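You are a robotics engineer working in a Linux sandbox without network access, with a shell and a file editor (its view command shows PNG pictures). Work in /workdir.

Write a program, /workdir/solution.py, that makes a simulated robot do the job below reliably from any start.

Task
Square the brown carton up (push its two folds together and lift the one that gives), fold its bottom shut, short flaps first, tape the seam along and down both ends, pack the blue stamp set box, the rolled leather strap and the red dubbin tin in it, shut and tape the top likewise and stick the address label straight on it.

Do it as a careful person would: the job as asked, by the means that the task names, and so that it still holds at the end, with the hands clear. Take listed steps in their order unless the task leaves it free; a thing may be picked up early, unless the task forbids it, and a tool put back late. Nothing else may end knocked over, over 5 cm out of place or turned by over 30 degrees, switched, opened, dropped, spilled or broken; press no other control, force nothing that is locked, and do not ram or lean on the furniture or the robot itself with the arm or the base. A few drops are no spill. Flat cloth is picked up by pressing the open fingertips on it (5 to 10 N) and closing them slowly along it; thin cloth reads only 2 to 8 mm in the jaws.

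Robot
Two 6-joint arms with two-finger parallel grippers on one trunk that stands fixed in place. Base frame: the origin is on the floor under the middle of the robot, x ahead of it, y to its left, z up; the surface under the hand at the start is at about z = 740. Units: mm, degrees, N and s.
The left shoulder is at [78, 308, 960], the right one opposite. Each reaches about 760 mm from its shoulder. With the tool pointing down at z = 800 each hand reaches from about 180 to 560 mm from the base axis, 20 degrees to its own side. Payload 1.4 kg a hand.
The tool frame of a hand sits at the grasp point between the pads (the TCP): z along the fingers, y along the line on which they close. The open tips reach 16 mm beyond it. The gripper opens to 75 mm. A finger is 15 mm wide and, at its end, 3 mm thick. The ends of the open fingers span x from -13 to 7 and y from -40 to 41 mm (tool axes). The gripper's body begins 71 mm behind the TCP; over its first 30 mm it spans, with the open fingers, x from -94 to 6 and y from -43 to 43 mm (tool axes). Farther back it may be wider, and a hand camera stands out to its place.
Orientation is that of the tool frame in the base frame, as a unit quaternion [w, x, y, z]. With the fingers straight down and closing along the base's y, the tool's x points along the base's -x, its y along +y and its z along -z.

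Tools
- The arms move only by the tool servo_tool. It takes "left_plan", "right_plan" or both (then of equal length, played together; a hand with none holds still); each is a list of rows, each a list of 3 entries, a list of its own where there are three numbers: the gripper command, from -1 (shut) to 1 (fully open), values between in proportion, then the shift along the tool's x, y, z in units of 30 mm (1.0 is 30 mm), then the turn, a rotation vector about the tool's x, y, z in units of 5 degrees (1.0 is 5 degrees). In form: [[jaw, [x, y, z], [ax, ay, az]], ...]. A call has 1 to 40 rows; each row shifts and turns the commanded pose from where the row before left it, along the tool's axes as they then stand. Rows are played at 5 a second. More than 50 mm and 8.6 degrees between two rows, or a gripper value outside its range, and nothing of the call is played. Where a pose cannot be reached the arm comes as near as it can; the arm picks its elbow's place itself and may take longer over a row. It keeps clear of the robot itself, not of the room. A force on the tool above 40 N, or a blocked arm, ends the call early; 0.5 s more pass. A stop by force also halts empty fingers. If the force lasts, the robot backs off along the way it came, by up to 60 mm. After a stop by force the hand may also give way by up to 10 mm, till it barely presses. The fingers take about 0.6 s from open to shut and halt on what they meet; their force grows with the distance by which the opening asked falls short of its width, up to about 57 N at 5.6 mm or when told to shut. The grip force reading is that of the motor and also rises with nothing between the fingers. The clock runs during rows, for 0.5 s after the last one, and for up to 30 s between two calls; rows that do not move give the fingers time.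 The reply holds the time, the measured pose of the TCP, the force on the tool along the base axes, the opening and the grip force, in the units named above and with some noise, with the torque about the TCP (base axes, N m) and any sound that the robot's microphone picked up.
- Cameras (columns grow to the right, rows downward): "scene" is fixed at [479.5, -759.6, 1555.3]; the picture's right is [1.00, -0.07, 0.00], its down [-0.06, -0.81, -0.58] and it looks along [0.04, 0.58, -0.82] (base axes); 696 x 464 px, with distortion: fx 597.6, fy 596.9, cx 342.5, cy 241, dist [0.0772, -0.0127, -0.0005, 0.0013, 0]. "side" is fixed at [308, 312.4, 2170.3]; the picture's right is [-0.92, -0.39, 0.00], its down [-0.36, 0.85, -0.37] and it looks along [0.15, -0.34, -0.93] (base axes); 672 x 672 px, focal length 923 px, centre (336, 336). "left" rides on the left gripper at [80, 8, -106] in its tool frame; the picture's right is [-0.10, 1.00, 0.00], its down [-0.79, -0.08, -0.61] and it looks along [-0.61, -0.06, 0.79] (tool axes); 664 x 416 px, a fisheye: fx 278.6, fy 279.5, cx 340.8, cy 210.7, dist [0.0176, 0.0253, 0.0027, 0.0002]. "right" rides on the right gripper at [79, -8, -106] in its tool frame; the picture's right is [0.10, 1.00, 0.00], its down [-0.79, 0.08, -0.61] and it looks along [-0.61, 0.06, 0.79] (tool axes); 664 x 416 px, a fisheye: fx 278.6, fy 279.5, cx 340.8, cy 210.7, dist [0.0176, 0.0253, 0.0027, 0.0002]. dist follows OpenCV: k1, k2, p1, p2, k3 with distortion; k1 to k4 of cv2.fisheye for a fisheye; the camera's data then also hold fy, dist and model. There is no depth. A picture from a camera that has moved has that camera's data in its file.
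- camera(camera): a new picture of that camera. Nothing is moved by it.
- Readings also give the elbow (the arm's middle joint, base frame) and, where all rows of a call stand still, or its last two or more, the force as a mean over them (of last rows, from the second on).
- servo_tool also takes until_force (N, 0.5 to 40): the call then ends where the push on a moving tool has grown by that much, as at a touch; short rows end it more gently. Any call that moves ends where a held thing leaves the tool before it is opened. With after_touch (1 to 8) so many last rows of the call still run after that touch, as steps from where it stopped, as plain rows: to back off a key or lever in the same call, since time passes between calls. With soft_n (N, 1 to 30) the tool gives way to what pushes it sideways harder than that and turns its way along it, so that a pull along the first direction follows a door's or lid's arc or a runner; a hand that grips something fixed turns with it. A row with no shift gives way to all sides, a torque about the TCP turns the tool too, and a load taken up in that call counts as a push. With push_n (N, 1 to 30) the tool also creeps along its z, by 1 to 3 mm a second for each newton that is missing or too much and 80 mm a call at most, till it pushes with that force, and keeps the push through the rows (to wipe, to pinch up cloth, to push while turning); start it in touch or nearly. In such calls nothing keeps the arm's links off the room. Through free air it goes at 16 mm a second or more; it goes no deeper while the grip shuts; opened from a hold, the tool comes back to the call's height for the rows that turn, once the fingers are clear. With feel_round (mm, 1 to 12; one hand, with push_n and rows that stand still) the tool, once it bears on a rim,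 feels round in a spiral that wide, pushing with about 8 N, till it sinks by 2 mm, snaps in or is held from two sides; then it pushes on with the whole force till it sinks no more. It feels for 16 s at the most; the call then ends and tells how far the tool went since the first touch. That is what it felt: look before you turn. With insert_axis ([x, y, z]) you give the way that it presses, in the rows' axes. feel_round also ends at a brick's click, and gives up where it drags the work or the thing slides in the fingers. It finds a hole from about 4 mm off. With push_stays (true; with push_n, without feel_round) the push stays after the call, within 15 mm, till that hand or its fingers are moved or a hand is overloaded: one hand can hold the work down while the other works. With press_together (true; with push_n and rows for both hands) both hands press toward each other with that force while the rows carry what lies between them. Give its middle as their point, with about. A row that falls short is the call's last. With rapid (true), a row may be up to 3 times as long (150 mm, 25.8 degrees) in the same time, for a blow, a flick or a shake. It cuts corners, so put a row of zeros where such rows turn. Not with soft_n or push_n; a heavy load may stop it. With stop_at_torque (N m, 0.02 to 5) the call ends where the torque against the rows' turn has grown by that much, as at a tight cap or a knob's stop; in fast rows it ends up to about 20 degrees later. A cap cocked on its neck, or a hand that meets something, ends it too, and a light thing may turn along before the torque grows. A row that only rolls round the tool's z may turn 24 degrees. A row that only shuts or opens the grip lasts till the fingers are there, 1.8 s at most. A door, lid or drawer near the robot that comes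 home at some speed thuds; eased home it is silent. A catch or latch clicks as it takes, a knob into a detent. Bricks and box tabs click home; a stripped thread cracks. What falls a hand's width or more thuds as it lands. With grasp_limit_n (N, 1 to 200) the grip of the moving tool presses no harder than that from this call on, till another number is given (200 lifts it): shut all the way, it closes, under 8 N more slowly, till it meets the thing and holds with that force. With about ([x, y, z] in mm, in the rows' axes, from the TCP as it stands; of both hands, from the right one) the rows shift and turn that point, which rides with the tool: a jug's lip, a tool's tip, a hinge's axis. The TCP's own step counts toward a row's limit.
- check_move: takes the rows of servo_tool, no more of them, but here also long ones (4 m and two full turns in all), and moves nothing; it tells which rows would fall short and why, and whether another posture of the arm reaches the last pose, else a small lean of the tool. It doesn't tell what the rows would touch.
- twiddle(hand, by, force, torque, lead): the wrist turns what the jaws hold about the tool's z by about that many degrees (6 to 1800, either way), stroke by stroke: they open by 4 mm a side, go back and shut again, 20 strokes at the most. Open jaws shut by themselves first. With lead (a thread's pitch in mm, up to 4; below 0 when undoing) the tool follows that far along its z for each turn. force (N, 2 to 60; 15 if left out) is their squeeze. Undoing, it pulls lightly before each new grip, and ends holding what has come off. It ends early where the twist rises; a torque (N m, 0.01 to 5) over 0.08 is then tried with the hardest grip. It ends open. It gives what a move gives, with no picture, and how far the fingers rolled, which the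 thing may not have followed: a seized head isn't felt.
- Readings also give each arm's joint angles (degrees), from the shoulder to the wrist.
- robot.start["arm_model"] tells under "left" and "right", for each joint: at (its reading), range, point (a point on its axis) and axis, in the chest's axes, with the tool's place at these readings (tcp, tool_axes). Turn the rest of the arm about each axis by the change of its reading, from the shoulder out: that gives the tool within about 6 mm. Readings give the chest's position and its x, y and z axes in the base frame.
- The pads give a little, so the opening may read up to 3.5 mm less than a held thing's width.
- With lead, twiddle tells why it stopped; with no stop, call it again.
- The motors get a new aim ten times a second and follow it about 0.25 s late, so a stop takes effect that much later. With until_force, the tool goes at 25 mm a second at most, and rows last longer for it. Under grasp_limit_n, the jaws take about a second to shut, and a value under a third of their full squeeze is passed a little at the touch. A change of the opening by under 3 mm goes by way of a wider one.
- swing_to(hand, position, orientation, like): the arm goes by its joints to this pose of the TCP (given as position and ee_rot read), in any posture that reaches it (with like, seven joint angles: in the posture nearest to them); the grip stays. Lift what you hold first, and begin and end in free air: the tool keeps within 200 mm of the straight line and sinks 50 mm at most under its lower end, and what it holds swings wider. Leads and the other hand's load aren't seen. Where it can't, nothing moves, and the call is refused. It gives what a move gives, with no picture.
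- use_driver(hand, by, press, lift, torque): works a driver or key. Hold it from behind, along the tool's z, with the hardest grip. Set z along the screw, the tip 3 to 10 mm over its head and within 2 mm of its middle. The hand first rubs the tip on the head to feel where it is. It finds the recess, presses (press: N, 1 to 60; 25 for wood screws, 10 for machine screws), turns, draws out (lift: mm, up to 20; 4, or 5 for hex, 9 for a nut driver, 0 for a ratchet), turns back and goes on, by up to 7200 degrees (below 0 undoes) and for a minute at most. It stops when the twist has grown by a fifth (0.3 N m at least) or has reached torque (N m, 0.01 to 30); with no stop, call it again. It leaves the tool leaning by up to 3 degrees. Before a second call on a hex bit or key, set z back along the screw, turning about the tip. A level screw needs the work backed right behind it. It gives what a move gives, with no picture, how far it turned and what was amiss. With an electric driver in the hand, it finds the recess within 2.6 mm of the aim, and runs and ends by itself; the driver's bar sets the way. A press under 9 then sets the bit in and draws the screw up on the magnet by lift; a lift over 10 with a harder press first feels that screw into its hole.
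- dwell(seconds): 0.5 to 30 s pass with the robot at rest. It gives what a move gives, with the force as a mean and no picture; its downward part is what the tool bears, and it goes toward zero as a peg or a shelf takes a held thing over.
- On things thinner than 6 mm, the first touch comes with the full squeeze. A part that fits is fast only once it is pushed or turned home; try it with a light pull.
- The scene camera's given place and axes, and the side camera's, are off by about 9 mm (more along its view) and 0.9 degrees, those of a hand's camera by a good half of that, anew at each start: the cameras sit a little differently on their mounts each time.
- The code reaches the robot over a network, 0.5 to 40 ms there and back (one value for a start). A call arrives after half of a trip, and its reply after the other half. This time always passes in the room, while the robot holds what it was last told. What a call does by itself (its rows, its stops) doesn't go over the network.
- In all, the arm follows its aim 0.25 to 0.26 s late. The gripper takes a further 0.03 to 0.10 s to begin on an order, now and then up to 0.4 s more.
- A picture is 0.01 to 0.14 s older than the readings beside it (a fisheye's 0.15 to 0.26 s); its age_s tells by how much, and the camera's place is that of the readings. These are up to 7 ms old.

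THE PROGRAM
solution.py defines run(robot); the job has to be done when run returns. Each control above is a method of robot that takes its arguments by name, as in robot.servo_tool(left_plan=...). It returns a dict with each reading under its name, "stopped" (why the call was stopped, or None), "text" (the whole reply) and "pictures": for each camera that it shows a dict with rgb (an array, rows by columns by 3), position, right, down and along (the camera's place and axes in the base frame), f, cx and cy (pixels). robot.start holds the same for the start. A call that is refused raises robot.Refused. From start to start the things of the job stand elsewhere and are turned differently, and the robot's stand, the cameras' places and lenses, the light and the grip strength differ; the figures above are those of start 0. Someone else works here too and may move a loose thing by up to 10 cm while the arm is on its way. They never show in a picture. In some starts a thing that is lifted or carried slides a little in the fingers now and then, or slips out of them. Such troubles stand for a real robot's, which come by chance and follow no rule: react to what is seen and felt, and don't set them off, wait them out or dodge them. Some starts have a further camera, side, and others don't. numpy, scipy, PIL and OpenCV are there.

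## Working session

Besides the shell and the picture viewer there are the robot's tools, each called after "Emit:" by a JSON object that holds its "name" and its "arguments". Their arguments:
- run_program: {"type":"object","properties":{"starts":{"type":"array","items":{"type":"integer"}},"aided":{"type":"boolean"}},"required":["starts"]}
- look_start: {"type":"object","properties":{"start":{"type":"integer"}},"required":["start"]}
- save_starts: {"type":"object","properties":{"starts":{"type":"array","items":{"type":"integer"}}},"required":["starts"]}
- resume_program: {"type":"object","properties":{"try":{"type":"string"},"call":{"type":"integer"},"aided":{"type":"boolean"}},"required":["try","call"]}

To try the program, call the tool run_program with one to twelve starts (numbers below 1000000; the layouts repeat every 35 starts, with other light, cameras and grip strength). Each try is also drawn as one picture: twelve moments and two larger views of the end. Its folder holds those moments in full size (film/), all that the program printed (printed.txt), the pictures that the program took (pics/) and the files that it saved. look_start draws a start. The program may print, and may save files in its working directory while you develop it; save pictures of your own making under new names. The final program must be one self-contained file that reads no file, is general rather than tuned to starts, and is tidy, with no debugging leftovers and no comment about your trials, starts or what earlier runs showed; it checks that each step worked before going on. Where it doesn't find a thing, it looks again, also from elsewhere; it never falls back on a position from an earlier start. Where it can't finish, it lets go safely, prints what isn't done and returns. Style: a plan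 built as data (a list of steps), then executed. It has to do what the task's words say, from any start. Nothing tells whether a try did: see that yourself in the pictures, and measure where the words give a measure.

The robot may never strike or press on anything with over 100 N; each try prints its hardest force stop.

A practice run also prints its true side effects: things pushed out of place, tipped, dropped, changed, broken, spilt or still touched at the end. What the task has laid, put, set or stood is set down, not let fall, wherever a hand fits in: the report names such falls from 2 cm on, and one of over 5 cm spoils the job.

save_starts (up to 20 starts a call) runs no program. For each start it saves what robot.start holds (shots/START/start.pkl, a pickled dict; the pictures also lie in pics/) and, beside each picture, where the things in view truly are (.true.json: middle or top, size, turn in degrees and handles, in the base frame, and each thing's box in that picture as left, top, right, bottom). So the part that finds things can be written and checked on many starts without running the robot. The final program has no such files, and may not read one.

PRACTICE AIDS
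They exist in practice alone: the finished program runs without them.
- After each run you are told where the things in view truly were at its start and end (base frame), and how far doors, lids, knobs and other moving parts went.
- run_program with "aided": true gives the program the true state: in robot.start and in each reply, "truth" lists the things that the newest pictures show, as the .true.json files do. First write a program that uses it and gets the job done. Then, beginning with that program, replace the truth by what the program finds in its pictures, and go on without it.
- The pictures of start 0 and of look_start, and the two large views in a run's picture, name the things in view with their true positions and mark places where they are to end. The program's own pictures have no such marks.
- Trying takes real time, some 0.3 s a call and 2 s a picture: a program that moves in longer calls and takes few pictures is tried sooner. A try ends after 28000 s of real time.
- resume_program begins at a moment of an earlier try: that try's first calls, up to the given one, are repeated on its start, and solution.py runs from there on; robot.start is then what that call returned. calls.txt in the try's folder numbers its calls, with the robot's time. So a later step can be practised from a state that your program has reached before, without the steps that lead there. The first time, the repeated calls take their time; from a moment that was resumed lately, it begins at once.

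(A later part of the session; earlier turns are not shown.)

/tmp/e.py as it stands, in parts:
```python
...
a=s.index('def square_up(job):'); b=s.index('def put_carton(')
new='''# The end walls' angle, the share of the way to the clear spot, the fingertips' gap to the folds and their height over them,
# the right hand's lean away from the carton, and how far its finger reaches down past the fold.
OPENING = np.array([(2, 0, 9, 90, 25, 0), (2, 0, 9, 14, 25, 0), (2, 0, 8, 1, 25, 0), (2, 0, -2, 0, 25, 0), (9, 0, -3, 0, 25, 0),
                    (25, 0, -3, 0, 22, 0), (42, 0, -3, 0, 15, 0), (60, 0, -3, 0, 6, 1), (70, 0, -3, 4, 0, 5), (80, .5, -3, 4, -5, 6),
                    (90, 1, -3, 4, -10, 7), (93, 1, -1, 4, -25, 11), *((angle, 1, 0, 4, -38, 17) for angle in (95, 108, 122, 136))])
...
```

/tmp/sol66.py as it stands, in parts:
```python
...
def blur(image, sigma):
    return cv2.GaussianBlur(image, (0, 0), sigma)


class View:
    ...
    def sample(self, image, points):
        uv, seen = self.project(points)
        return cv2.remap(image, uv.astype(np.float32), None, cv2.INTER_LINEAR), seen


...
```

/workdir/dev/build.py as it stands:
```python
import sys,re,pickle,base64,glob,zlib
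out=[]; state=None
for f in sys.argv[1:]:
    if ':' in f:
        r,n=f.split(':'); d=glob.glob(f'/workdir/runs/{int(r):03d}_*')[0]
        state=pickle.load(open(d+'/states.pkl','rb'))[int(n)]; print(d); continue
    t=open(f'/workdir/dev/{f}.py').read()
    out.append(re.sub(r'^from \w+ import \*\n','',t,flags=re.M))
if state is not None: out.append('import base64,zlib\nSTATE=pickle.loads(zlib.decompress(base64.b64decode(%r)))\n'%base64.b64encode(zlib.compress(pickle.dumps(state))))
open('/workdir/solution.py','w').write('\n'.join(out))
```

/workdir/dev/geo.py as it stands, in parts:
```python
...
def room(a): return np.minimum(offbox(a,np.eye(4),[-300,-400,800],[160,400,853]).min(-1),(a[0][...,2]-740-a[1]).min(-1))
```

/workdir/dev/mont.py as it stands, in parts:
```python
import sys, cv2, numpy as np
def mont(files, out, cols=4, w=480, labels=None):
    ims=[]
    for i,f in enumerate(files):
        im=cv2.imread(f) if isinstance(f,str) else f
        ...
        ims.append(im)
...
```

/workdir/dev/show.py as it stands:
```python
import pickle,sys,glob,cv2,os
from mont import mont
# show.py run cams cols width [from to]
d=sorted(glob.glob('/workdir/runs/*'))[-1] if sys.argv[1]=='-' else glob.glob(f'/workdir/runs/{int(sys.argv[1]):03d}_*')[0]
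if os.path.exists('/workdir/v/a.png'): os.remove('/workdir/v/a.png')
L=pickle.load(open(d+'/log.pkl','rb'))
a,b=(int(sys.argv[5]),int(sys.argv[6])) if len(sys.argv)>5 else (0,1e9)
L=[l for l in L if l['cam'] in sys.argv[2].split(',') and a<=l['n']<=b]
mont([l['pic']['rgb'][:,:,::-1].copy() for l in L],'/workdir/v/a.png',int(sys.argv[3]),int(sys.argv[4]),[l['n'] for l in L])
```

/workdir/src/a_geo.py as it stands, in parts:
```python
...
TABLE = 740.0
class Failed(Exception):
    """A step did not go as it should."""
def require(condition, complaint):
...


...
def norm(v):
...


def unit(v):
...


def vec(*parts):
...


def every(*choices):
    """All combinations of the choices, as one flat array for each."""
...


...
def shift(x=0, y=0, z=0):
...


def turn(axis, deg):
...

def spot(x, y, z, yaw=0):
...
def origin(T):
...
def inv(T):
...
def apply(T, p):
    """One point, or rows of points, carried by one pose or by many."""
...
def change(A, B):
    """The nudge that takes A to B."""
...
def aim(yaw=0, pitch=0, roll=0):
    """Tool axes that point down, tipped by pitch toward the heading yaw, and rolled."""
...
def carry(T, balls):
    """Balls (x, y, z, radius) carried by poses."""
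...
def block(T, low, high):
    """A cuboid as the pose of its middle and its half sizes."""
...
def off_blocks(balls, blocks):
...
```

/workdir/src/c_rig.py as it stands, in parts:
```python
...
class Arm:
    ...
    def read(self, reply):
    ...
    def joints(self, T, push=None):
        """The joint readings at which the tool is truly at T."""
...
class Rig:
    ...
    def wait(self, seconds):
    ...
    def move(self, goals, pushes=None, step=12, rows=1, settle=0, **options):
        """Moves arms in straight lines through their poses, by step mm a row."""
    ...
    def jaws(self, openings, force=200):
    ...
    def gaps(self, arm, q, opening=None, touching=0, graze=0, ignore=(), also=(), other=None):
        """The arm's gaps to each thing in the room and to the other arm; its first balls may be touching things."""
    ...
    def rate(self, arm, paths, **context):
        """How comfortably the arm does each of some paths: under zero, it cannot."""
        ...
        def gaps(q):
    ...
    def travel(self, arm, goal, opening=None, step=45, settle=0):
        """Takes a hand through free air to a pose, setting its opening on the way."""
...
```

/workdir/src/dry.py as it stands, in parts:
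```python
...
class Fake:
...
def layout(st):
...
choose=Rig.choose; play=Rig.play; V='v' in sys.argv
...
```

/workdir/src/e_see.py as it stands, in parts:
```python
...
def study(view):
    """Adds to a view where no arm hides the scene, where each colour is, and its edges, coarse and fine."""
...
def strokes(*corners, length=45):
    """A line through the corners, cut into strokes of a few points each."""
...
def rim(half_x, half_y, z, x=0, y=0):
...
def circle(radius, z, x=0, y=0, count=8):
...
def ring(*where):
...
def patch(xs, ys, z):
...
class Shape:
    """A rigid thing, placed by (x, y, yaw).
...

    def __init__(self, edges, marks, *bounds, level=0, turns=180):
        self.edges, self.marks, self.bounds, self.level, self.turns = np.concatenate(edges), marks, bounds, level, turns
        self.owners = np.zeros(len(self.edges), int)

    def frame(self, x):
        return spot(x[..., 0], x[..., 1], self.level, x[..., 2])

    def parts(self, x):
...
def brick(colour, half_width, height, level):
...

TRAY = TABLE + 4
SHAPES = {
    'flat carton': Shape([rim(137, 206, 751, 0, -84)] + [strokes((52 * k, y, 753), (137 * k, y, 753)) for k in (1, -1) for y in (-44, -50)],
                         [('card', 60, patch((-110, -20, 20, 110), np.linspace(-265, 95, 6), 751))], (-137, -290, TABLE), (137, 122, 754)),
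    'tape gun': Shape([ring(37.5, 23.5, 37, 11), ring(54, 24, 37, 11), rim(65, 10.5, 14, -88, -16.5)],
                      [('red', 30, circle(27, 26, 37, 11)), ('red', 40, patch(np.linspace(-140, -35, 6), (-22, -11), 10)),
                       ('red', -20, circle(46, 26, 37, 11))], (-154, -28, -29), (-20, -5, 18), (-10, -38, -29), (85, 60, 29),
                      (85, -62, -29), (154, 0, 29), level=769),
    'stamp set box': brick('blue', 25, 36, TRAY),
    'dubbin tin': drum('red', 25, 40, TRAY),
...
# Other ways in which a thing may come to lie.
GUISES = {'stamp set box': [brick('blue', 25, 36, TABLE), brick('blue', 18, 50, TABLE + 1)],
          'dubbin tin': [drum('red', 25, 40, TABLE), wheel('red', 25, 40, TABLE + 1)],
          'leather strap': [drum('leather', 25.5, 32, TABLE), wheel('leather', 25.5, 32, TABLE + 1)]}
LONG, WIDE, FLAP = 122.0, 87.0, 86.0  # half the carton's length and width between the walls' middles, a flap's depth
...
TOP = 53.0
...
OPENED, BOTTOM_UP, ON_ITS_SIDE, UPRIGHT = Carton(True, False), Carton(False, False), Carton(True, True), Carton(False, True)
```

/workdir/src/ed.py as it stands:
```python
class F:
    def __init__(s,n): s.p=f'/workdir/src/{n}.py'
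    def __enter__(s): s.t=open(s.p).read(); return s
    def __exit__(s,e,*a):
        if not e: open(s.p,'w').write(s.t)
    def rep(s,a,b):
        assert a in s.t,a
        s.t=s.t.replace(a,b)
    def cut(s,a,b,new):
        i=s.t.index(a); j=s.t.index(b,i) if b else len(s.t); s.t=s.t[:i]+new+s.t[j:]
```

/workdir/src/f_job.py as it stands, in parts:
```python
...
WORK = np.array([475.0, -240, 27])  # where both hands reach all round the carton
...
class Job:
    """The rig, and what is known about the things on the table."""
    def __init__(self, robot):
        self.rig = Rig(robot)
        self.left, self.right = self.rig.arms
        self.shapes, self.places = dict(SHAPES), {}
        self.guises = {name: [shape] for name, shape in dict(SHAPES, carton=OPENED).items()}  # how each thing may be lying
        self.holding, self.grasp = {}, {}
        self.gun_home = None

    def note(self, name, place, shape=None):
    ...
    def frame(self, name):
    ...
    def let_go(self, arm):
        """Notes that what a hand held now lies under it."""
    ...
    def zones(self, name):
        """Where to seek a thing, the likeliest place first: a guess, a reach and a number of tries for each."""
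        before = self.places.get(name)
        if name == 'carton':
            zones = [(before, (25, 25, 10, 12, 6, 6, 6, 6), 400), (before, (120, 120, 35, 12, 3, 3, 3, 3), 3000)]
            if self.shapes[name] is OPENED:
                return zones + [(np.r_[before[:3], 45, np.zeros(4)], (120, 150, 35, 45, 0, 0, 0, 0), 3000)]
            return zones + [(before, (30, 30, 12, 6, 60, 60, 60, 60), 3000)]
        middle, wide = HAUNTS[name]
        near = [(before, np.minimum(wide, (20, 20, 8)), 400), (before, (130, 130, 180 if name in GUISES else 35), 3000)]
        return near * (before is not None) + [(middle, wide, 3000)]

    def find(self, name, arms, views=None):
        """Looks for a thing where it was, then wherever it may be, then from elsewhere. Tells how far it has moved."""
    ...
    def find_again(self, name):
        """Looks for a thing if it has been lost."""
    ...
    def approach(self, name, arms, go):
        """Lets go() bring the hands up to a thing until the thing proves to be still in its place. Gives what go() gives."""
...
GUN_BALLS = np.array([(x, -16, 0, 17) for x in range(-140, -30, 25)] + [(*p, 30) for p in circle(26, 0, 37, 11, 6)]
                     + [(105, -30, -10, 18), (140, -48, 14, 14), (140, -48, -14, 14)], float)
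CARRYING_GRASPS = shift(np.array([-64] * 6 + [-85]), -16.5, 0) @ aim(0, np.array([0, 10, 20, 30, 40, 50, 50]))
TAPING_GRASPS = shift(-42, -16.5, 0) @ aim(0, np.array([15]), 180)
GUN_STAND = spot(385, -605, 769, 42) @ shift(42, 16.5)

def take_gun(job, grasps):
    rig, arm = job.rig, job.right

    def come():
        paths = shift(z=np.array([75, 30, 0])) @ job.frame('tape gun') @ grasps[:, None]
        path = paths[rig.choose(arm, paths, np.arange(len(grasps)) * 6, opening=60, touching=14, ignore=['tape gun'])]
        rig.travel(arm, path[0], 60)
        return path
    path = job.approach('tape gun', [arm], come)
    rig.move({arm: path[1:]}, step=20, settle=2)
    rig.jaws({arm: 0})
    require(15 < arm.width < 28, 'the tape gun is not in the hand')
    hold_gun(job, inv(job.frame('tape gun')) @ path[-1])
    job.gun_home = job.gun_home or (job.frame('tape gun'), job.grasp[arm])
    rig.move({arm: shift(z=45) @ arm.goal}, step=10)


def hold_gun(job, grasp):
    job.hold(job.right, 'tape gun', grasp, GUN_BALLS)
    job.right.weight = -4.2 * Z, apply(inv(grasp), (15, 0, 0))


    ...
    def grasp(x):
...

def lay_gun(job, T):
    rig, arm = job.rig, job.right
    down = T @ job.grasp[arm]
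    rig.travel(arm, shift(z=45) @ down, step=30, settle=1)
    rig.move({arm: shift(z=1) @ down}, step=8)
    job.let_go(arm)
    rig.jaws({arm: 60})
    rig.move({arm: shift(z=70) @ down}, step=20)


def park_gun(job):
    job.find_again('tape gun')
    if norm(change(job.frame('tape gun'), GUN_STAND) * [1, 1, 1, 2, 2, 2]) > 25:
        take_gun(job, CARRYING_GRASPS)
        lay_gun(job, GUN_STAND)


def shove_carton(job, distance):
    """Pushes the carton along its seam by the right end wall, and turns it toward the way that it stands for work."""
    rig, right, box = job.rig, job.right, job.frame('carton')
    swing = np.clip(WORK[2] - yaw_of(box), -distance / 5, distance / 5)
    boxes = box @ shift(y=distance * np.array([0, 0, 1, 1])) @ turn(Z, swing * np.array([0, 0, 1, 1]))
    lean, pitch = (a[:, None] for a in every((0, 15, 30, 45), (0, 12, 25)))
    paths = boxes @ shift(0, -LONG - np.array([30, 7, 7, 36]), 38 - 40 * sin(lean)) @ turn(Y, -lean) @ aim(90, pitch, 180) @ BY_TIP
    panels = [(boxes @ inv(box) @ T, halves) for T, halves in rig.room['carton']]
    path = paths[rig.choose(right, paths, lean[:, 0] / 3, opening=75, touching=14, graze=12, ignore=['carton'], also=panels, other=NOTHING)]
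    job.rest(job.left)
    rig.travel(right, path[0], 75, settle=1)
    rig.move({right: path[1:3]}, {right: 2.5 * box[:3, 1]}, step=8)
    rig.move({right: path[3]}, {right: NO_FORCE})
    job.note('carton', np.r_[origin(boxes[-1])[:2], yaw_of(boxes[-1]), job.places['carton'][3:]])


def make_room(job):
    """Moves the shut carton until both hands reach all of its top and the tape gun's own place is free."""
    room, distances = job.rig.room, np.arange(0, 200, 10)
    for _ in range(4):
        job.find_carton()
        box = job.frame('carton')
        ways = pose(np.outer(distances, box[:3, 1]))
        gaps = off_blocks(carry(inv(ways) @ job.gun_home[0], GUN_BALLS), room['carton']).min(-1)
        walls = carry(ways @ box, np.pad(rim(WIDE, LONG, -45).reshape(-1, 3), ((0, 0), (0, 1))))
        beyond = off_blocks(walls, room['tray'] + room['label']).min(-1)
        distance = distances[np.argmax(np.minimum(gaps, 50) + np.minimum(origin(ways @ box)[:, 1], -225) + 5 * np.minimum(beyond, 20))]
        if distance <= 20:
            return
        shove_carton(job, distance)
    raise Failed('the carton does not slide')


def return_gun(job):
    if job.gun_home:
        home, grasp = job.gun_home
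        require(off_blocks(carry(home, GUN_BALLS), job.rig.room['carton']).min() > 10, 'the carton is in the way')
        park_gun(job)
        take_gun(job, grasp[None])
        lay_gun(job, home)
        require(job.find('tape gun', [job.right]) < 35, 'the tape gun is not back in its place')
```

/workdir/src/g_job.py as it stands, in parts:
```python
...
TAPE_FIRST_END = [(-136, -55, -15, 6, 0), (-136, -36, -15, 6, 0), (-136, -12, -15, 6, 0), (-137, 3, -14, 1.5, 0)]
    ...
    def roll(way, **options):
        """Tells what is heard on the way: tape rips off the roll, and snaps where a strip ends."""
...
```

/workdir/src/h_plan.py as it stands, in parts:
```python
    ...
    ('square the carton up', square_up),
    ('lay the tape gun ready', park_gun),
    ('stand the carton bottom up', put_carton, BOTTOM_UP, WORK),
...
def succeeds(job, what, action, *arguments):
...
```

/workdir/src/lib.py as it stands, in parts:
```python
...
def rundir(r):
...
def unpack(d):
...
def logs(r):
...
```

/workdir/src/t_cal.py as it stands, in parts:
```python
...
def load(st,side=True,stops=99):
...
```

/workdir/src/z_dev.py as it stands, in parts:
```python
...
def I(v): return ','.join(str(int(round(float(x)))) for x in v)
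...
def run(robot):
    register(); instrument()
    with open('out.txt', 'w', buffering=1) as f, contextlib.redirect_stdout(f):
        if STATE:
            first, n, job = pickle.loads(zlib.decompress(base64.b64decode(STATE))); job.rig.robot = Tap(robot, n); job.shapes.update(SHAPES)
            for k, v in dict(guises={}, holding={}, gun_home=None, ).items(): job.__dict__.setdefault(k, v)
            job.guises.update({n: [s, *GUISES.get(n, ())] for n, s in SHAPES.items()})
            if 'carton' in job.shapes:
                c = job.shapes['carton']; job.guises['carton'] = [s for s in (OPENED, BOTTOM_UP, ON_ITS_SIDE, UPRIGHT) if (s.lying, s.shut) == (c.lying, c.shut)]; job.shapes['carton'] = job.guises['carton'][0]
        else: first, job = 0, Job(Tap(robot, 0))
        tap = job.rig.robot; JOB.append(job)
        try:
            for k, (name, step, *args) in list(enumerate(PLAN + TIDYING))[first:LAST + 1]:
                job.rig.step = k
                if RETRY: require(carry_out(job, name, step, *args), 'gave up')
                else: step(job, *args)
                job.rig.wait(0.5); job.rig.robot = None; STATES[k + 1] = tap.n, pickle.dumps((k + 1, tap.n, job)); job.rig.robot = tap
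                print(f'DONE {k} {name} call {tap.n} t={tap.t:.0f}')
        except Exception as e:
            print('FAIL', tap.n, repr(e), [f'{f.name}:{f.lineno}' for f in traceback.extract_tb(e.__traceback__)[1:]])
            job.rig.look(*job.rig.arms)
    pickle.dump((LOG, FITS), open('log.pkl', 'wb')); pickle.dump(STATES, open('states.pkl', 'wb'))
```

```bash
cd /workdir; sed -n 86,94p runs/075_start3/out.txt | cut -c1-100;  sed -n 145,147p runs/075_start3/out.txt | cut -c1-100; sed -n 114,116p runs/075_start4/out.txt| cut -c1-100; sed -n 9,27p runs/075_start28/out.txt | cut -c1-110; cat > /tmp/t2.py <<'E'
import sys; sys.path.insert(0,'src')
from lib import *
import re
ims=[]
for r in ('75.3','75.4'):
    L,F=logs(r); o=open(rundir(r)+'/out.txt').read().split('\n'); i=[k for k,l in enumerate(o) if 'spy tape' in l][0]; n=int(o[i-1].split()[1])
    for k in range(n-3,n): ims.append(unpack(L[k]).rgb[...,::-1])
cv2.imwrite('v/a.png',np.vstack([np.hstack([cv2.resize(i,(530,335),interpolation=cv2.INTER_AREA) for i in ims[j:j+3]]) for j in (0,3)]))
E
python3 /tmp/t2.py
```

```text
    207 press r eR-4,17,3 F-1,-2,-6 w22/51
    208 press r eR-2,17,3 F2,-2,-3 w22/51
    209 press r eR-2,7,-3 F3,-1,-4 w22/52
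    210 settle r eR0,-1,3 F3,-2,-2 w22/51
    211 settle r eR-1,-1,0 F-3,2,-5 w22/51
    212 press r eR1,-2,0 F4,-1,-3 w22/51
    213 press r eR-5,-9,-10 F5,-3,-2 w22/51
    214 press r eR-12,-31,-16 F4,-5,-3 w22/51
Could not tape the bottom: the tape gun is caught.
  spy rips 12 0
  see 294 carton 476,-257,33,0,90,90,91,90 ev 66  | 404,-303,876 y-57 t90 lw=87
  spy tape 1,1,1,1,1,1 1,1,1,0,1,1
  spy rips 12 0
  see 245 carton 481,-247,29,0,89,90,90,88 ev 71  | 406,-290,876 y-60 t90
  spy tape 1,1,1,1,1,1 1,0,0,0,0,1
  see 56 flat carton 423,-233,11 ev 61,64 
    59 push_fold l e-1,1,-2,1,1,1 F0,-1,0 w0/36 r e-3,2,-1,0,1,1 F0,1,1 w21/0
    61 push_fold l e1,0,1,0,0,1 F-2,2,1 w0/37 r e1,-1,0,-1,0,1 F-1,1,3 w21/0
    63 go l e2,-2,2,-1,-1,0 F-2,4,3 w0/37 r e2,0,1,0,-1,-1 F2,-8,4 w21/0
    64 go l e1,-3,2,0,-1,0 F-4,16,12 w0/37 r e1,1,0,0,1,-1 F4,-23,0 w19/0
    65 go l e1,-1,2,0,-1,0 F-6,21,15 w0/37 r e-1,0,-1,0,1,-1 F6,-25,0 w19/0
    66 go l e1,0,2,0,0,-1 F0,9,11 w0/37 r e-1,0,2,0,0,-1 F2,-10,0 w21/0
    67 go l e1,1,1,0,0,0 F-3,12,16 w0/36 r e11,-18,9,-4,-3,-1 F3,-15,3 w20/0
    68 go l e2,-1,2,0,0,0 F0,2,6 w0/37 r e0,0,0,-1,0,0 F-2,-1,3 w21/0
    69 go l e2,0,1,0,-1,-1 F2,-3,-1 w0/36 r e1,2,0,0,0,1 F2,-2,-1 w21/0
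  see 76 carton 439,-319,11,90,-2,-3,-2,-3 ev 59  | 419,-230,742 y-79 t0
  see 83 carton 439,-318,11,88,-1,1,-4,0 ev 64  | 419,-230,742 y-79 t0
    86 push_fold l e-3,2,0,0,1,0 F0,0,1 w0/38 r e-1,2,-1,0,0,1 F0,0,1 w26/0
    88 push_fold l e1,-1,2,-1,0,0 F-2,2,2 w0/38 r e1,-1,0,0,0,0 F0,0,1 w26/0
    90 go l e2,-3,1,-1,-1,-1 F-2,4,4 w0/39 r e3,-2,1,0,-1,0 F2,-7,4 w26/0
    91 go l e1,-4,1,0,0,0 F-7,22,12 w0/39 r e1,0,-1,0,1,-1 F6,-26,2 w24/0
    92 STOP stopped in row 4 (right hand): the arm was blocked (hand on something outside); the commanded pose
    92 go l e0,0,0,0,0,0 F-1,5,5 w0/38 r e0,0,0,0,0,0 F-1,-3,0 w26/0
Could not square the carton up: the move was stopped: stopped in row 4 (right hand): the arm was blocked (hand
```

View /workdir/v/a.png

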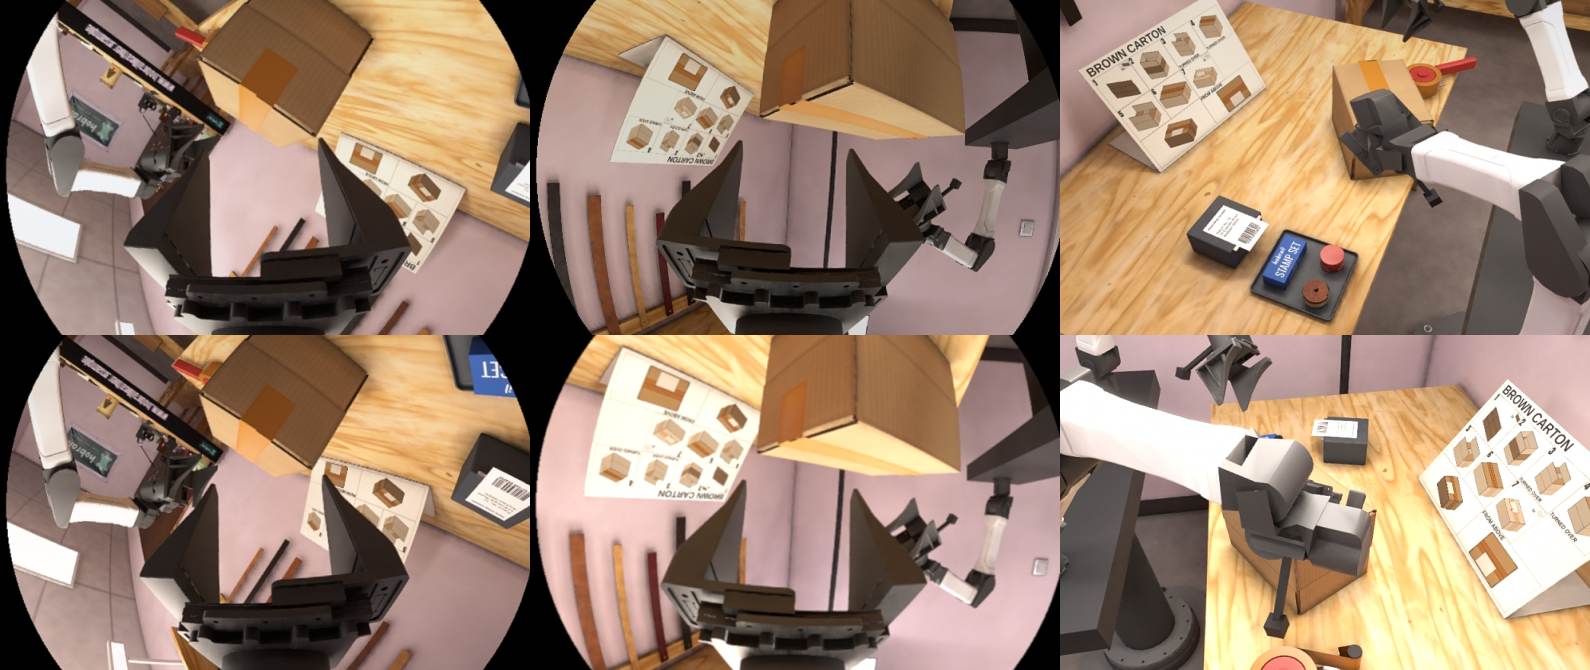

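```bash
cd /workdir; cat > /tmp/t3.py <<'E'
import sys; sys.path.insert(0,'src')
from lib import *
rows=[]
for d in sorted(glob.glob('runs/07[245]_*')+glob.glob('runs/066_*')):
    if not os.path.exists(d+'/log.pkl'): continue
    r=d[5:8]+'.'+d.split('start')[1]; L,F=logs(r); o=open(d+'/out.txt').read().split('\n'); S_=[]
    for i,l in enumerate(o):
        if 'spy tape' in l and (l.strip().endswith('1')): S_.append((1,o[i-1]))
        if l.startswith(('DONE 4','DONE 11')): S_.append((0,o[i+1]))
    for taped,l in S_[:5]:
        w=l.split()
        if w[2]!='carton' or 'NO' in w: continue
        n=int(w[1]); f=[f for f in F if n in f[2] or n-1 in f[2]][-1]; box=f[0].frame(f[1])
        spots=vec(0, [-LONG - 2, -105, -35, 35, 105, LONG + 2], TOP - np.array([30, 0, 0, 0, 0, 30])); points = np.stack([apply(box, spots + a * X) for a in (-55, -10, 10, 55)])
        for k in range(n-3,n+1):
            if k not in L: continue
            view=study(unpack(L[k])); facing=(unit(apply(inv(box), origin(view.T)) - spots) * [-Y, Z, Z, Z, Z, Y]).sum(-1)
            plain=(facing>.25)&np.multiply(*view.sample(view.open, points)).all(0); t=view.sample(view.tint,points)[0]; c=view.sample(blur(view.rgb.astype(np.float32),.7),points)[0]
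            for j in np.flatnonzero(plain): rows.append((taped,float(r),k,view.name in('left','right'),j,facing[j],t[1:3,j].mean()/t[::3,j].mean(),*c[1:3,j].mean(0),*c[::3,j].mean(0)))
pickle.dump(np.array(rows),open('/tmp/tape.pkl','wb'))
E
python3 /tmp/t3.py; python3 - <<'E'
import pickle,numpy as np
np.set_printoptions(precision=2,suppress=True,linewidth=160)
A=pickle.load(open('/tmp/tape.pkl','rb')); tint=A[:,6]; yel=np.log(A[:,8]/A[:,9])-np.log(A[:,11]/A[:,12]); rb=np.log(A[:,7]/A[:,9])-np.log(A[:,10]/A[:,12])
for t in (0,1):
  for hand in (1,0):
    for sat in (0,1):
        m=(A[:,0]==t)&((A[:,7]>235)==sat)&(A[:,3]==hand)
        if m.any(): print('taped',t,'hand',hand,'sat',sat,m.sum(),'tint',np.percentile(tint[m],[1,5,50,95,99]),'rb',np.percentile(rb[m],[1,5,50,95,99]))
E
```

```text
taped 0 hand 1 sat 0 32 tint [0.95 0.96 0.99 1.24 1.39] rb [-0.02 -0.02 -0.01  0.01  0.02]
taped 0 hand 1 sat 1 9 tint [0.96 0.97 0.99 1.21 1.31] rb [-0.02 -0.02 -0.    0.02  0.03]
taped 0 hand 0 sat 0 73 tint [0.89 0.91 0.97 1.08 1.33] rb [-0.02 -0.01 -0.01  0.02  0.09]
taped 0 hand 0 sat 1 5 tint [0.98 0.98 1.01 1.07 1.08] rb [-0.01 -0.01  0.01  0.04  0.05]
taped 1 hand 1 sat 0 74 tint [1.31 1.35 1.43 1.68 1.95] rb [-0.02  0.09  0.55  0.87  0.92]
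taped 1 hand 1 sat 1 16 tint [1.33 1.33 1.39 1.52 1.54] rb [0.34 0.36 0.44 0.59 0.6 ]
taped 1 hand 0 sat 0 89 tint [1.31 1.35 1.45 1.59 2.03] rb [-0.08 -0.03  0.54  0.83  0.89]
taped 1 hand 0 sat 1 55 tint [0.11 0.12 1.2  1.45 1.46] rb [-0.48 -0.47 -0.06  0.6   0.66]
```

```bash
cd /workdir; python3 - <<'E'
import pickle,numpy as np
np.set_printoptions(precision=2,suppress=True,linewidth=160)
A=pickle.load(open('/tmp/tape.pkl','rb')); tint=A[:,6]
m=(A[:,0]==1)&(tint<1.25); print(np.sort(A[m,7]).round())
E
sed -n 74,85p runs/075_start3/out.txt | cut -c1-100; sed -n 260,277p runs/075_start3/out.txt | cut -c1-100 | awk '{printf "%s %s %s| ",$2,$4,$5}'; echo; sed -n 28,62p runs/075_start28/out.txt | cut -c1-110 | grep -v "_gun\|withdr\|push_f"; sed -n 95,113p runs/075_start28/out.txt | cut -c1-110;  python3 src/show.py 75.28 3 520 scene,right,side 259-272
```

```text
[242. 242. 242. 242. 243. 243. 243. 243. 243. 243. 243. 244. 244. 244. 244. 244. 249. 249. 250. 250. 250. 250. 250. 250. 251. 251. 252. 253. 255. 255. 255.]
  see 188 carton 477,-260,32,0,89,91,90,88 ev 51  | 401,-298,876 y-58 t90 ftf=2 lw=87
  see 193 tape gun 407,-568,43 ev 89,98 
    195 take_gun r e1,0,0,0,0,0 F1,1,2 w60/0
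    196 take_gun r e1,0,-1,0,0,0 F1,-1,3 w22/51
    197 take_gun r eR0,-1,-2 F0,0,-6 w22/51
  held 200 [ 1.5 -0.4  0.1 -0.   0.6  0. ]
    201 press r eR1,-4,-1 F4,-3,-3 w22/51
    202 settle r eR2,-5,-1 F2,-2,-5 w22/51
    203 settle r eR1,-3,0 F4,-1,-3 w22/52
    204 settle r eR0,-1,0 F2,-2,-4 w22/51
    205 press r eR-3,12,1 F7,-7,-3 w22/51
    206 press r eR-4,14,-1 F4,-4,-6 w22/51
take_gun e0,0,-1,0,0,0 F2,-3,2| take_gun eR-2,1,0 F2,-2,-5| 487 0.5 -0.7| press eR2,3,2 F4,-3,-3| settle eR4,-4,6 F0,0,-4| settle eR1,-1,3 F1,0,-4| settle eR-1,0,-1 F-2,2,-5| press eR-5,10,-5 F6,-9,-2| press eR-4,10,-4 F0,-3,-6| press eR-5,12,-3 F-1,-1,-6| press eR-3,13,0 F0,0,-4| press eR-2,2,-5 F2,-1,-4| settle eR2,-7,7 F-4,2,-6| settle eR-1,-2,-1 F0,0,-3| press eR0,0,-1 F3,-2,-3| press eR0,-5,-3 F3,-1,-2| press eR-11,-31,-14 F5,-6,-2| not the bottom:| 
  see 105 carton 426,-326,7,89,-2,0,0,4 ev 63  | 412,-236,742 y-83 t0
  see 112 carton 425,-320,7,89,-2,0,-3,6 ev 53  | 412,-236,742 y-83 t0
    119 go l e0,-3,0,-1,0,0 F-2,2,2 w0/37 r e2,-1,1,0,0,0 F0,-9,10 w18/0
    120 go l e-3,-3,-1,0,0,0 F-5,18,9 w0/37 r e2,2,-1,0,0,0 F1,-19,2 w16/0
    121 go l e-3,-1,-1,0,0,0 F-3,20,11 w0/36 r e0,2,-4,0,1,1 F4,-23,1 w16/0
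    122 go l e-2,0,-2,0,1,0 F-3,7,8 w0/37 r e1,1,-1,0,0,0 F1,-10,0 w17/0
    123 go l e-2,2,-3,1,1,0 F1,6,8 w0/36 r e1,4,2,3,0,1 F3,-10,4 w17/0
    124 go l e-2,2,-3,1,1,0 F-2,8,6 w0/36 r e1,7,4,4,0,0 F3,-4,2 w18/0
    125 go l e-2,-3,-2,0,0,0 F2,-1,-3 w0/36 r e-1,4,7,2,1,1 F0,-1,7 w18/0
    126 lean_over r e0,2,7,1,1,1 F1,0,12 w17/0
    127 lean_over l e-1,-3,0,0,-1,0 F2,-3,-1 w0/36
    128 lean_over r e-9,6,3,3,3,1 F0,-2,7 w17/0
    130 lean_over r e-4,4,1,3,2,1 F-2,1,0 w18/0
    131 lean_over r e-1,3,1,2,1,1 F-2,0,0 w18/0
  see 138 carton 425,-266,19,0,2,2,-5,-1 ev 70  | 421,-264,742 y-70 t0
DONE 1 square the carton up call 139 t=197
  see 144 tape gun 504,-602,-8 ev 74,97 
    152 settle r eR2,0,0 F3,-4,-6 w22/50
DONE 2 lay the tape gun ready call 156 t=217
  see 163 carton 424,-267,19,0,1,1,-5,1 ev 71  | 421,-264,742 y-70 t0
  see 170 carton 424,-264,20,-1,3,2,-5,1 ev 56  | 421,-264,742 y-70 t0
    173 carry_car l e-2,-2,1,-1,0,0 F-1,1,0 w74/0 r e-3,7,0,3,1,0 F3,-2,0 w75/0
    175 carry_car l e-1,0,-2,0,0,0 F-3,3,2 w74/0 r e1,-2,1,0,0,0 F2,-3,0 w75/0
    176 carry_car l e-1,-2,-1,0,0,0 F-7,14,1 w75/0 r e0,-1,1,-1,0,0 F3,-9,0 w74/0
    177 carry_car l e3,-2,-1,0,-2,1 F-6,16,-1 w75/0 r e-5,2,-4,1,1,1 F0,-12,-1 w74/0
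DONE 4 fold the bottom shut call 241 t=324
  see 246 carton 471,-246,33,1,86,92,88,92 ev 68  | 392,-291,876 y-58 t90 batf=2 ftf=5
  see 251 tape gun 403,-563,43 ev 97,98 
    253 take_gun r e-5,10,-5,3,1,0 F0,0,1 w60/0
    256 take_gun r e1,-3,0,0,0,0 F-1,2,0 w22/50
    257 take_gun r eR-3,-1,1 F0,0,-5 w22/50
    258 STOP stopped in row 14 (right hand): the held thing left the tool; the commanded pose is now the measu
Could not tape the bottom: the move was stopped: stopped in row 14 (right hand): the held thing left the tool;
    260 withdraw r e0,-1,-3,1,1,-1 F-3,2,-1 w0/38
    263 withdraw l e-2,2,-11,2,2,0 F0,0,-2 w75/0
  see 269 tape gun 523,-528,90 ev 2,27 NO
  see 269 tape gun 551,-600,63 ev 96,98 
Could not tape the bottom: the right hand has no room to work.
    271 withdraw r e-2,-2,-4,1,2,0 F-1,0,0 w75/0
    274 left hand  row 4 (row 4: joint 4 at its end (1 is at the shoulder); short by 8.0 mm and 0.0 degrees)
    274 withdraw l e0,0,0,0,0,0 F-2,0,-2 w75/0
Could not free the left hand: the move was stopped: left hand out of reach, approached as far as the arm can.
    276 withdraw l e0,0,0,0,0,0 F1,1,1 w75/0
Could not tape the bottom: the right hand has no room to work.
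```

View /workdir/v/a.png

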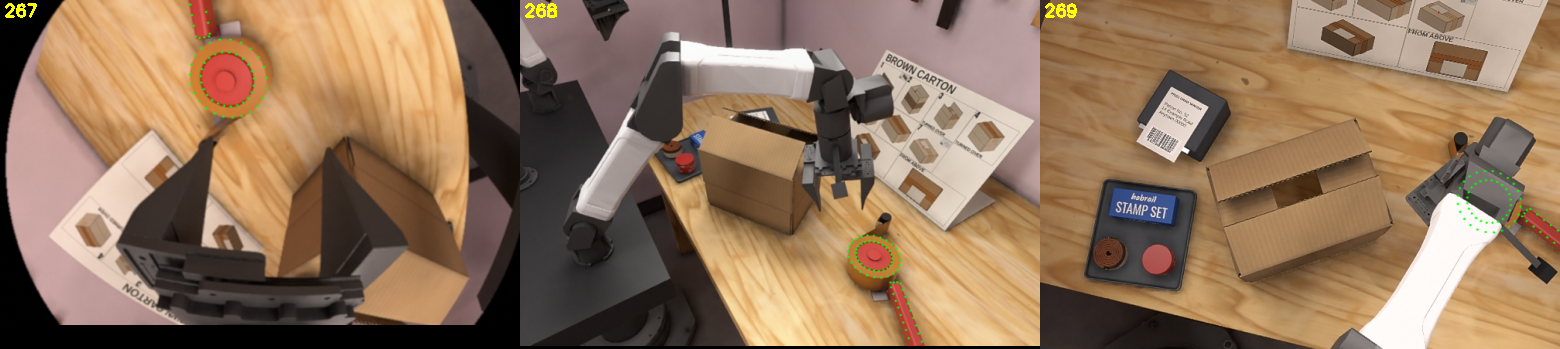

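```bash
cd /workdir/src && python3 - <<'E'
from ed import F
with F('g_job') as f:
    f.rep("TAPE_FIRST_END = [(-136, -55, -15, 6, 0), ","TAPE_FIRST_END = [(-136, -55, -15, 6, 0), ")
    f.rep("    roll(TAPE_FIRST_END)\n","""    roll(TAPE_FIRST_END[:1])
    job.places['carton'][:2] += np.clip(right.astray @ seam, 0, 16) * seam[:2]  # where the end wall is felt
    roll(TAPE_FIRST_END[1:])
""")
    f.rep("right.astray @ job.frame('carton')[:3, 1] > -28","right.astray @ seam > -28")
    f.rep("    take_gun(job, TAPING_GRASPS)\n","    seam = job.frame('carton')[:3, 1]\n    take_gun(job, TAPING_GRASPS)\n")
    f.rep("[(-112, 12, -4, 0.5, -5),","[(-110, 12, -4, 0.5, -5),")
    f.rep("np.multiply(*view.sample(view.open, points)).all(0)","np.multiply(*view.sample(view.open * (view.rgb[..., 0] < 235), points)).all(0)")
    f.rep("whether they are seen, and no more","whether they are seen without glare, and no more")
E
cd ..; sed -i 's/np.multiply(\*view.sample(view.open \* (view.rgb\[..., 0\] < 235), points)).all(0)/(np.multiply(*view.sample(view.open * (view.rgb[..., 0] < 235), points)) > 0.9).all(0)/' src/g_job.py; grep -n "235" src/g_job.py; ls runs/048_start21/film | head -20; python3 - <<'E'
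import cv2,glob
im=cv2.imread('/workdir/runs/048_start21/film.png'); print(im.shape); h=im.shape[0]; cv2.imwrite('/workdir/v/a.png',im[int(h*.58):])
E
```

```text
182:        plain = facing & (np.multiply(*view.sample(view.open * (view.rgb[..., 0] < 235), points)) > 0.9).all(0)
00_0s.png
01_25s.png
02_47s.png
03_85s.png
04_109s.png
05_133s.png
06_161s.png
07_190s.png
08_235s.png
09_257s.png
10_285s.png
11_304s.png
(1000, 1280, 3)
```

View /workdir/v/a.png

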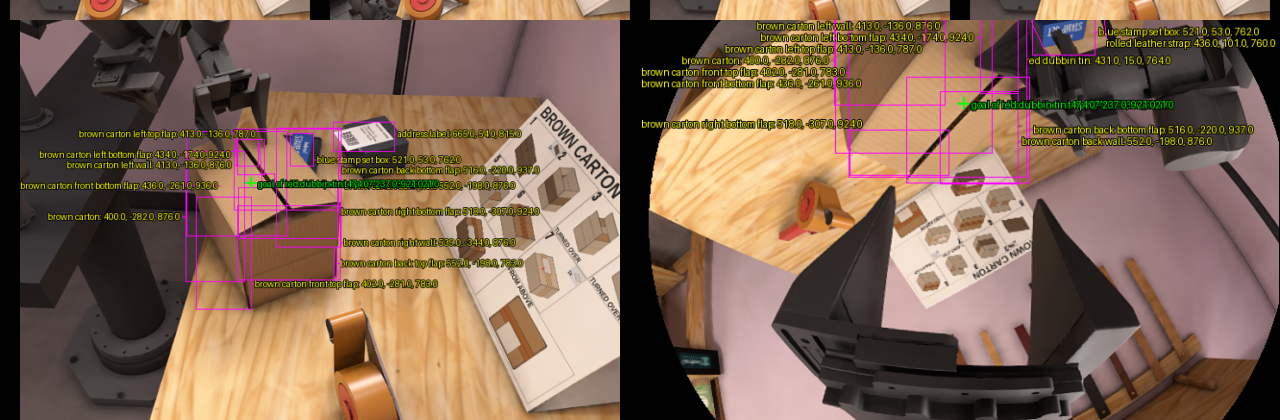

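```bash
cd /workdir/src && python3 - <<'E'
from ed import F
with F('e_see') as f:
    f.rep("""    def __init__(self, edges, marks, *bounds, level=0, turns=180):
        self.edges, self.marks, self.bounds, self.level, self.turns = np.concatenate(edges), marks, bounds, level, turns
""","""    tilt = np.eye(4)

    def __init__(self, edges, marks, *bounds, level=0, tilt=tilt, turns=180):
        self.edges, self.marks, self.bounds = np.concatenate(edges), marks, bounds
        self.level, self.tilt, self.turns = level, tilt, turns
""")
    f.rep("self.level, x[..., 2])\n","self.level, x[..., 2]) @ self.tilt\n")
    f.rep("TRAY = TABLE + 4\n",'''GUN_BOUNDS = (-154, -28, -18), (-20, -5, 18), (-10, -38, -29), (85, 60, 29), (85, -62, -29), (154, 0, 29)


def lying_gun(side):
    edges = [ring(37.5, 23.5 * side, 37, 11), ring(54, 24 * side, 37, 11), rim(65, 10.5, 14 * side, -88, -16.5)]
    marks = [('red', 30, circle(27, 26 * side, 37, 11)), ('red', 40, patch(np.linspace(-140, -35, 6), (-22, -11), 10 * side)),
             ('red', -20, circle(46, 26 * side, 37, 11))]
    return Shape(edges, marks, *GUN_BOUNDS, level=769, tilt=turn(X, 90 - 90 * side))


def standing_gun(side, slope, level):
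    tilt = turn(Y, -slope) @ turn(X, 90 * side)
    rims = np.concatenate([ring(54, z, 37, 11) for z in (24, -24)])
    handle = [strokes((-150, 9 * side - 16.5, z), (-30, 9 * side - 16.5, z)) for z in (15, -15)]
    marks = [('red', 60, vec(*every(np.linspace(-145, -35, 6), 10 * side - 16.5, (-8, 8)))),
             ('red', -20, vec(*every((17, 37, 57), 11 + 52 * side, (-12, 12))))]
    return Shape([rims[apply(tilt, rims.mean(1) - (37, 11, 0))[:, 2] > -20], *handle], marks, *GUN_BOUNDS, level=level, tilt=tilt)


TRAY = TABLE + 4
''')
    f.cut("    'tape gun': Shape([ring","    'stamp set box': brick('blue', 25, 36, TRAY)","    'tape gun': lying_gun(1),\n")
    f.rep("GUISES = {","GUISES = {'tape gun': [standing_gun(-1, 21, 791), standing_gun(1, 7, 786), lying_gun(-1)],\n          ")
with F('f_job') as f:
    f.rep("""        near = [(before, np.minimum(wide, (20, 20, 8)), 400), (before, (130, 130, 180 if name in GUISES else 35), 3000)]
        return near * (before is not None) + [(middle, wide, 3000)]""","""        spin = 180 if len(self.guises[name]) > 1 else wide[2]
        near = [(before, np.minimum(wide, (20, 20, 8)), 400), (before, (130, 130, spin), 3000)]
        return near * (before is not None) + [(middle, (*wide[:2], spin), 3000)]""")
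    f.cut("CARRYING_GRASPS =","TAPING_GRASPS =","")
    f.cut("def take_gun(","def hold_gun(",'''def handle_grasps():
    """Grasps on the handle from all sides, the best first."""
    along, pitch, roll, slant, side = every((0, 20, 55), (0, 10, 20, 30, 40, 50, -15, -30, -45), (0, 180), (0, -15, 15, -30, 30), (0, 90, 180, 270))
    grasps = shift(-64 - along, -16.5) @ turn(X, side + slant) @ aim(0, pitch, roll)
    return grasps[np.argsort(0.3 * along + 0.6 * np.abs(pitch) + roll / 10 + 2.2 * np.abs(slant))]


def ways_to_gun(T, grasps):
    """The ways in to grasps on the gun as it lies at T, and what the hand must keep clear of."""
    head = [block(T[..., None, :, :], *GUN_BOUNDS[k:k + 2]) for k in (2, 4)]
    return (T @ grasps)[..., None, :, :] @ shift(z=np.array([-75, -30, 0])), dict(opening=50, ignore=['tape gun'], also=head)


def take_gun(job, grasps):
    rig, arm = job.rig, job.right

    def come():
        paths, context = ways_to_gun(job.frame('tape gun'), grasps)
        path = paths[rig.choose(arm, paths, np.arange(len(grasps)) * 30, **context)]
        rig.travel(arm, path[0], 60)
        return path
    path = job.approach('tape gun', [arm], come)
    rig.move({arm: path[1:]}, step=20, settle=2)
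    rig.jaws({arm: 0})
    require(15 < arm.width < 40, 'the tape gun is not in the hand')
    hold_gun(job, inv(job.frame('tape gun')) @ path[-1])
    job.homes.setdefault('tape gun', job.frame('tape gun'))
    rig.move({arm: shift(z=45) @ arm.goal}, step=10)


''')
    f.cut("def lay_gun(","def shove_carton(",'''def lay_gun(job, T):
    rig, arm = job.rig, job.right
    down = T @ job.grasp[arm]
    rig.travel(arm, shift(z=45) @ down, step=30, settle=1)
    rig.move({arm: shift(z=1) @ down}, step=8)
    require(arm.width > 15, 'the tape gun has slipped out')
    job.shapes['tape gun'] = max(job.guises['tape gun'], key=lambda shape: shape.tilt[2, :3] @ T[2, :3])
    job.let_go(arm)
    rig.jaws({arm: 50})
    rig.move({arm: down @ shift(z=-70)}, step=20)


def gun_rests(job):
    """Free places for the gun on its way: lying, about to fall onto the right side, and standing on its edge."""
    corners = np.concatenate([vec(*every(*zip(*GUN_BOUNDS[k:k + 2]))) for k in (0, 2, 4)])
    x, y, yaw = every((430, 490), (-580, -530), np.arange(0, 360, 20))
    for tilts in ([np.eye(4)], turn(X, [-25, 25]), [turn(X, lean) @ shape.tilt for shape in GUISES['tape gun'][:2] for lean in (-13, 13)]):
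        rests = np.concatenate([spot(x, y, TABLE - apply(tilt, corners)[:, 2].min(), yaw) @ tilt for tilt in tilts])
        balls = carry(rests, GUN_BALLS)
        on_table = (balls[..., 0] > 355) & (balls[..., 1] > -690)
        yield rests[(on_table & (off_blocks(balls, job.rig.room['carton']) > 25)).all(1)]


def bring_gun(job, target):
    """Lays the gun down at the target. If one grasp will not do, as after a fall, it is put down and grasped anew."""
    rig, arm = job.rig, job.right
    for _ in range(5):
        job.find_again('tape gun')
        if norm(change(job.frame('tape gun'), target) * [1, 1, 1, 2, 2, 2]) < 25:
            return
        paths, context = ways_to_gun(job.frame('tape gun'), handle_grasps())
        lifted = np.concatenate([paths, shift(z=45) @ paths[:, -1:]], 1)
        grasps = handle_grasps()[rig.rate(arm, lifted, **context) > 2][:30]
        for rests in (target[None], *gun_rests(job)):
            down = (rests[:, None] @ grasps)[:, :, None]
            ease = rig.rate(arm, np.concatenate([down, shift(z=45) @ down, down @ shift(z=-70)], 2), opening=50, ignore=['tape gun'])
            if (ease > 2).any():
                break
        require((ease > 2).any(), 'the tape gun lies out of reach')
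        best = np.argmax(np.where(ease > 2, np.minimum(ease, 10) - 2 * np.arange(len(grasps)), -np.inf).max(1))
        take_gun(job, grasps[ease[best] > 2])
        lay_gun(job, rests[best])
        job.find('tape gun', [arm])
    raise Failed('the tape gun does not stay where it is laid')


''')
    f.rep("self.gun_home = None\n","")
    f.rep("        self.holding, self.grasp = {}, {}\n        \n","        self.holding, self.grasp, self.homes = {}, {}, {}\n\n")
    f.rep("job.gun_home[0]","job.homes['tape gun']")
    f.cut("def return_gun(",None,'''def return_gun(job):
    for home in job.homes.values():
        require(off_blocks(carry(home, GUN_BALLS), job.rig.room['carton']).min() > 10, 'the carton is in the way')
        bring_gun(job, home)
''')
with F('g_job') as f:
    f.rep("    park_gun(job)\n","    bring_gun(job, GUN_STAND)\n")
with F('h_plan') as f:
    f.rep("park_gun),","bring_gun, GUN_STAND),")
    f.rep("lay_gun(job, GUN_STAND)","lay_gun(job, job.frame(name))")
with F('z_dev') as f:
    f.rep("gun_home=None, )","homes={'tape gun': job.gun_home[0]} if getattr(job, 'gun_home', 0) else {})")
E
cat > x_gun.py <<'E'
def exp(job):
    global gun_rests
    rig=job.rig
    succeeds(job,'tape',tape_seam)
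    for a in rig.arms[::-1]: succeeds(job,'free',recover,a)
    bring_gun(job,GUN_STAND); print('at stand',rig.robot.n)
E
cd ..; grep -n -B1 -A2 "self.homes" src/f_job.py | head; python3 src/build.py retry=1 trace=1-19; cat > /tmp/t4.py <<'E'
import sys; sys.argv=['x']; sys.path.insert(0,'/workdir/src'); exec(open('/workdir/src/dry.py').read())
R=np.random.default_rng(3); G=[SHAPES['tape gun'],*GUISES['tape gun']]
lay0=S.lay_gun
for g in range(4):
    o=[]
    for i in range(7):
        job=Job(Fake(5)); job.lay=layout(5); job.rig.worst={}; job.note('carton',np.r_[WORK,0,52,88,52,88],BOTTOM_UP); job.guises['tape gun']=G
        while 1:
            p=R.uniform((380,-660,0),(580,-480,360)); job.note('tape gun',p,G[g])
            if off_blocks(carry(job.frame('tape gun'),GUN_BALLS),job.rig.room['carton']).min()>5: break
        job.right.goal=job.right.command=job.rig.robot.T['right']=shift(290,-450,980)@aim(0,10); job.rig.wait(1)
        n=[]; S.lay_gun=lambda j,T:(lay0(j,T),n.append(G.index(j.shapes['tape gun']))); t0=time.time()
        try: bring_gun(job,GUN_STAND); o.append(f'{n}{time.time()-t0:.0f}s')
        except Failed as e: o.append(f'{I(p)}{n}{e}')
    print(g,*o)
E
python3 /tmp/t4.py
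```

```text
29-        self.guises = {name: [shape] for name, shape in dict(SHAPES, carton=OPENED).items()}  # how each thing may be lying
30:        self.holding, self.grasp, self.homes = {}, {}, {}
31-
32-    def note(self, name, place, shape=None):
0 [0]0s 496,-643,156[]the tape gun lies out of reach [0]0s [0]0s [0]0s [0, 0]1s [0]0s
1 575,-606,113[]the tape gun lies out of reach 558,-555,170[]the tape gun lies out of reach [0, 0]1s [0, 0]1s [1, 0, 0]1s 424,-511,237[]the tape gun lies out of reach 517,-512,154[]the tape gun lies out of reach
2 [0, 0]1s 550,-589,173[]the tape gun lies out of reach 409,-534,105[]the tape gun lies out of reach 554,-610,202[]the tape gun lies out of reach 460,-550,71[]the tape gun lies out of reach 416,-526,271[]the tape gun lies out of reach [0, 0]1s
3 [1, 0, 0]1s [1, 0, 0]1s [1, 0, 0]1s [1, 0, 0]1s [1, 0, 0]1s [1, 0, 0]1s 516,-594,212[]the tape gun lies out of reach
```

```bash
cd /workdir; cat > /tmp/t5.py <<'E'
import sys; sys.argv=['x']; sys.path.insert(0,'/workdir/src'); exec(open('/workdir/src/dry.py').read())
G=[SHAPES['tape gun'],*GUISES['tape gun']]
for g,p in ((0,(496,-643,156)),(1,(575,-606,113)),(1,(558,-555,170)),(1,(424,-511,237)),(1,(517,-512,154)),(2,(409,-534,105)),(2,(460,-550,71)),(2,(416,-526,271)),(3,(516,-594,212))):
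    job=Job(Fake(5)); job.note('carton',np.r_[WORK,0,52,88,52,88],BOTTOM_UP); job.note('tape gun',p,G[g]); rig,arm=job.rig,job.right
    paths,c=ways_to_gun(job.frame('tape gun'),handle_grasps()); e=rig.rate(arm,paths,**c); k=e.argmax(); names=[n for n in [*rig.room,'also','arm'] if n!='tape gun']
    gp=rig.gaps(arm,arm.joints(paths[k]),**c); print(g,p,'pick',(e>2).sum(),round(e[k]),names[gp.min(0).argmin()],end=' | ')
    grasps=handle_grasps()[e>2]
    for rests in gun_rests(job) if len(grasps) else ():
        down=(rests[:,None]@grasps)[:,:,None]; P=np.concatenate([down, shift(z=45) @ down, down @ shift(z=-70)], 2); E=rig.rate(arm,P,opening=50,ignore=['tape gun']); i=np.unravel_index(E.argmax(),E.shape)
        print(len(rests),round(E[:,:30].max()),round(E.max()),names[rig.gaps(arm,arm.joints(P[i]),opening=50,ignore=['tape gun']).min(0).argmin()],end=' | ')
    print()
E
python3 /tmp/t5.py
```

```text
0 (496, -643, 156) pick 0 2 also | 
1 (575, -606, 113) pick 0 2 also | 
1 (558, -555, 170) pick 0 -28 carton | 
1 (424, -511, 237) pick 0 -6 carton | 
1 (517, -512, 154) pick 0 -20 table | 
2 (409, -534, 105) pick 0 0 table | 
2 (460, -550, 71) pick 0 0 table | 
2 (416, -526, 271) pick 0 0 also | 
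3 (516, -594, 212) pick 4 8 table | 17 -153 -153 table | 32 -159 -159 table | 81 2 2 table | 
```

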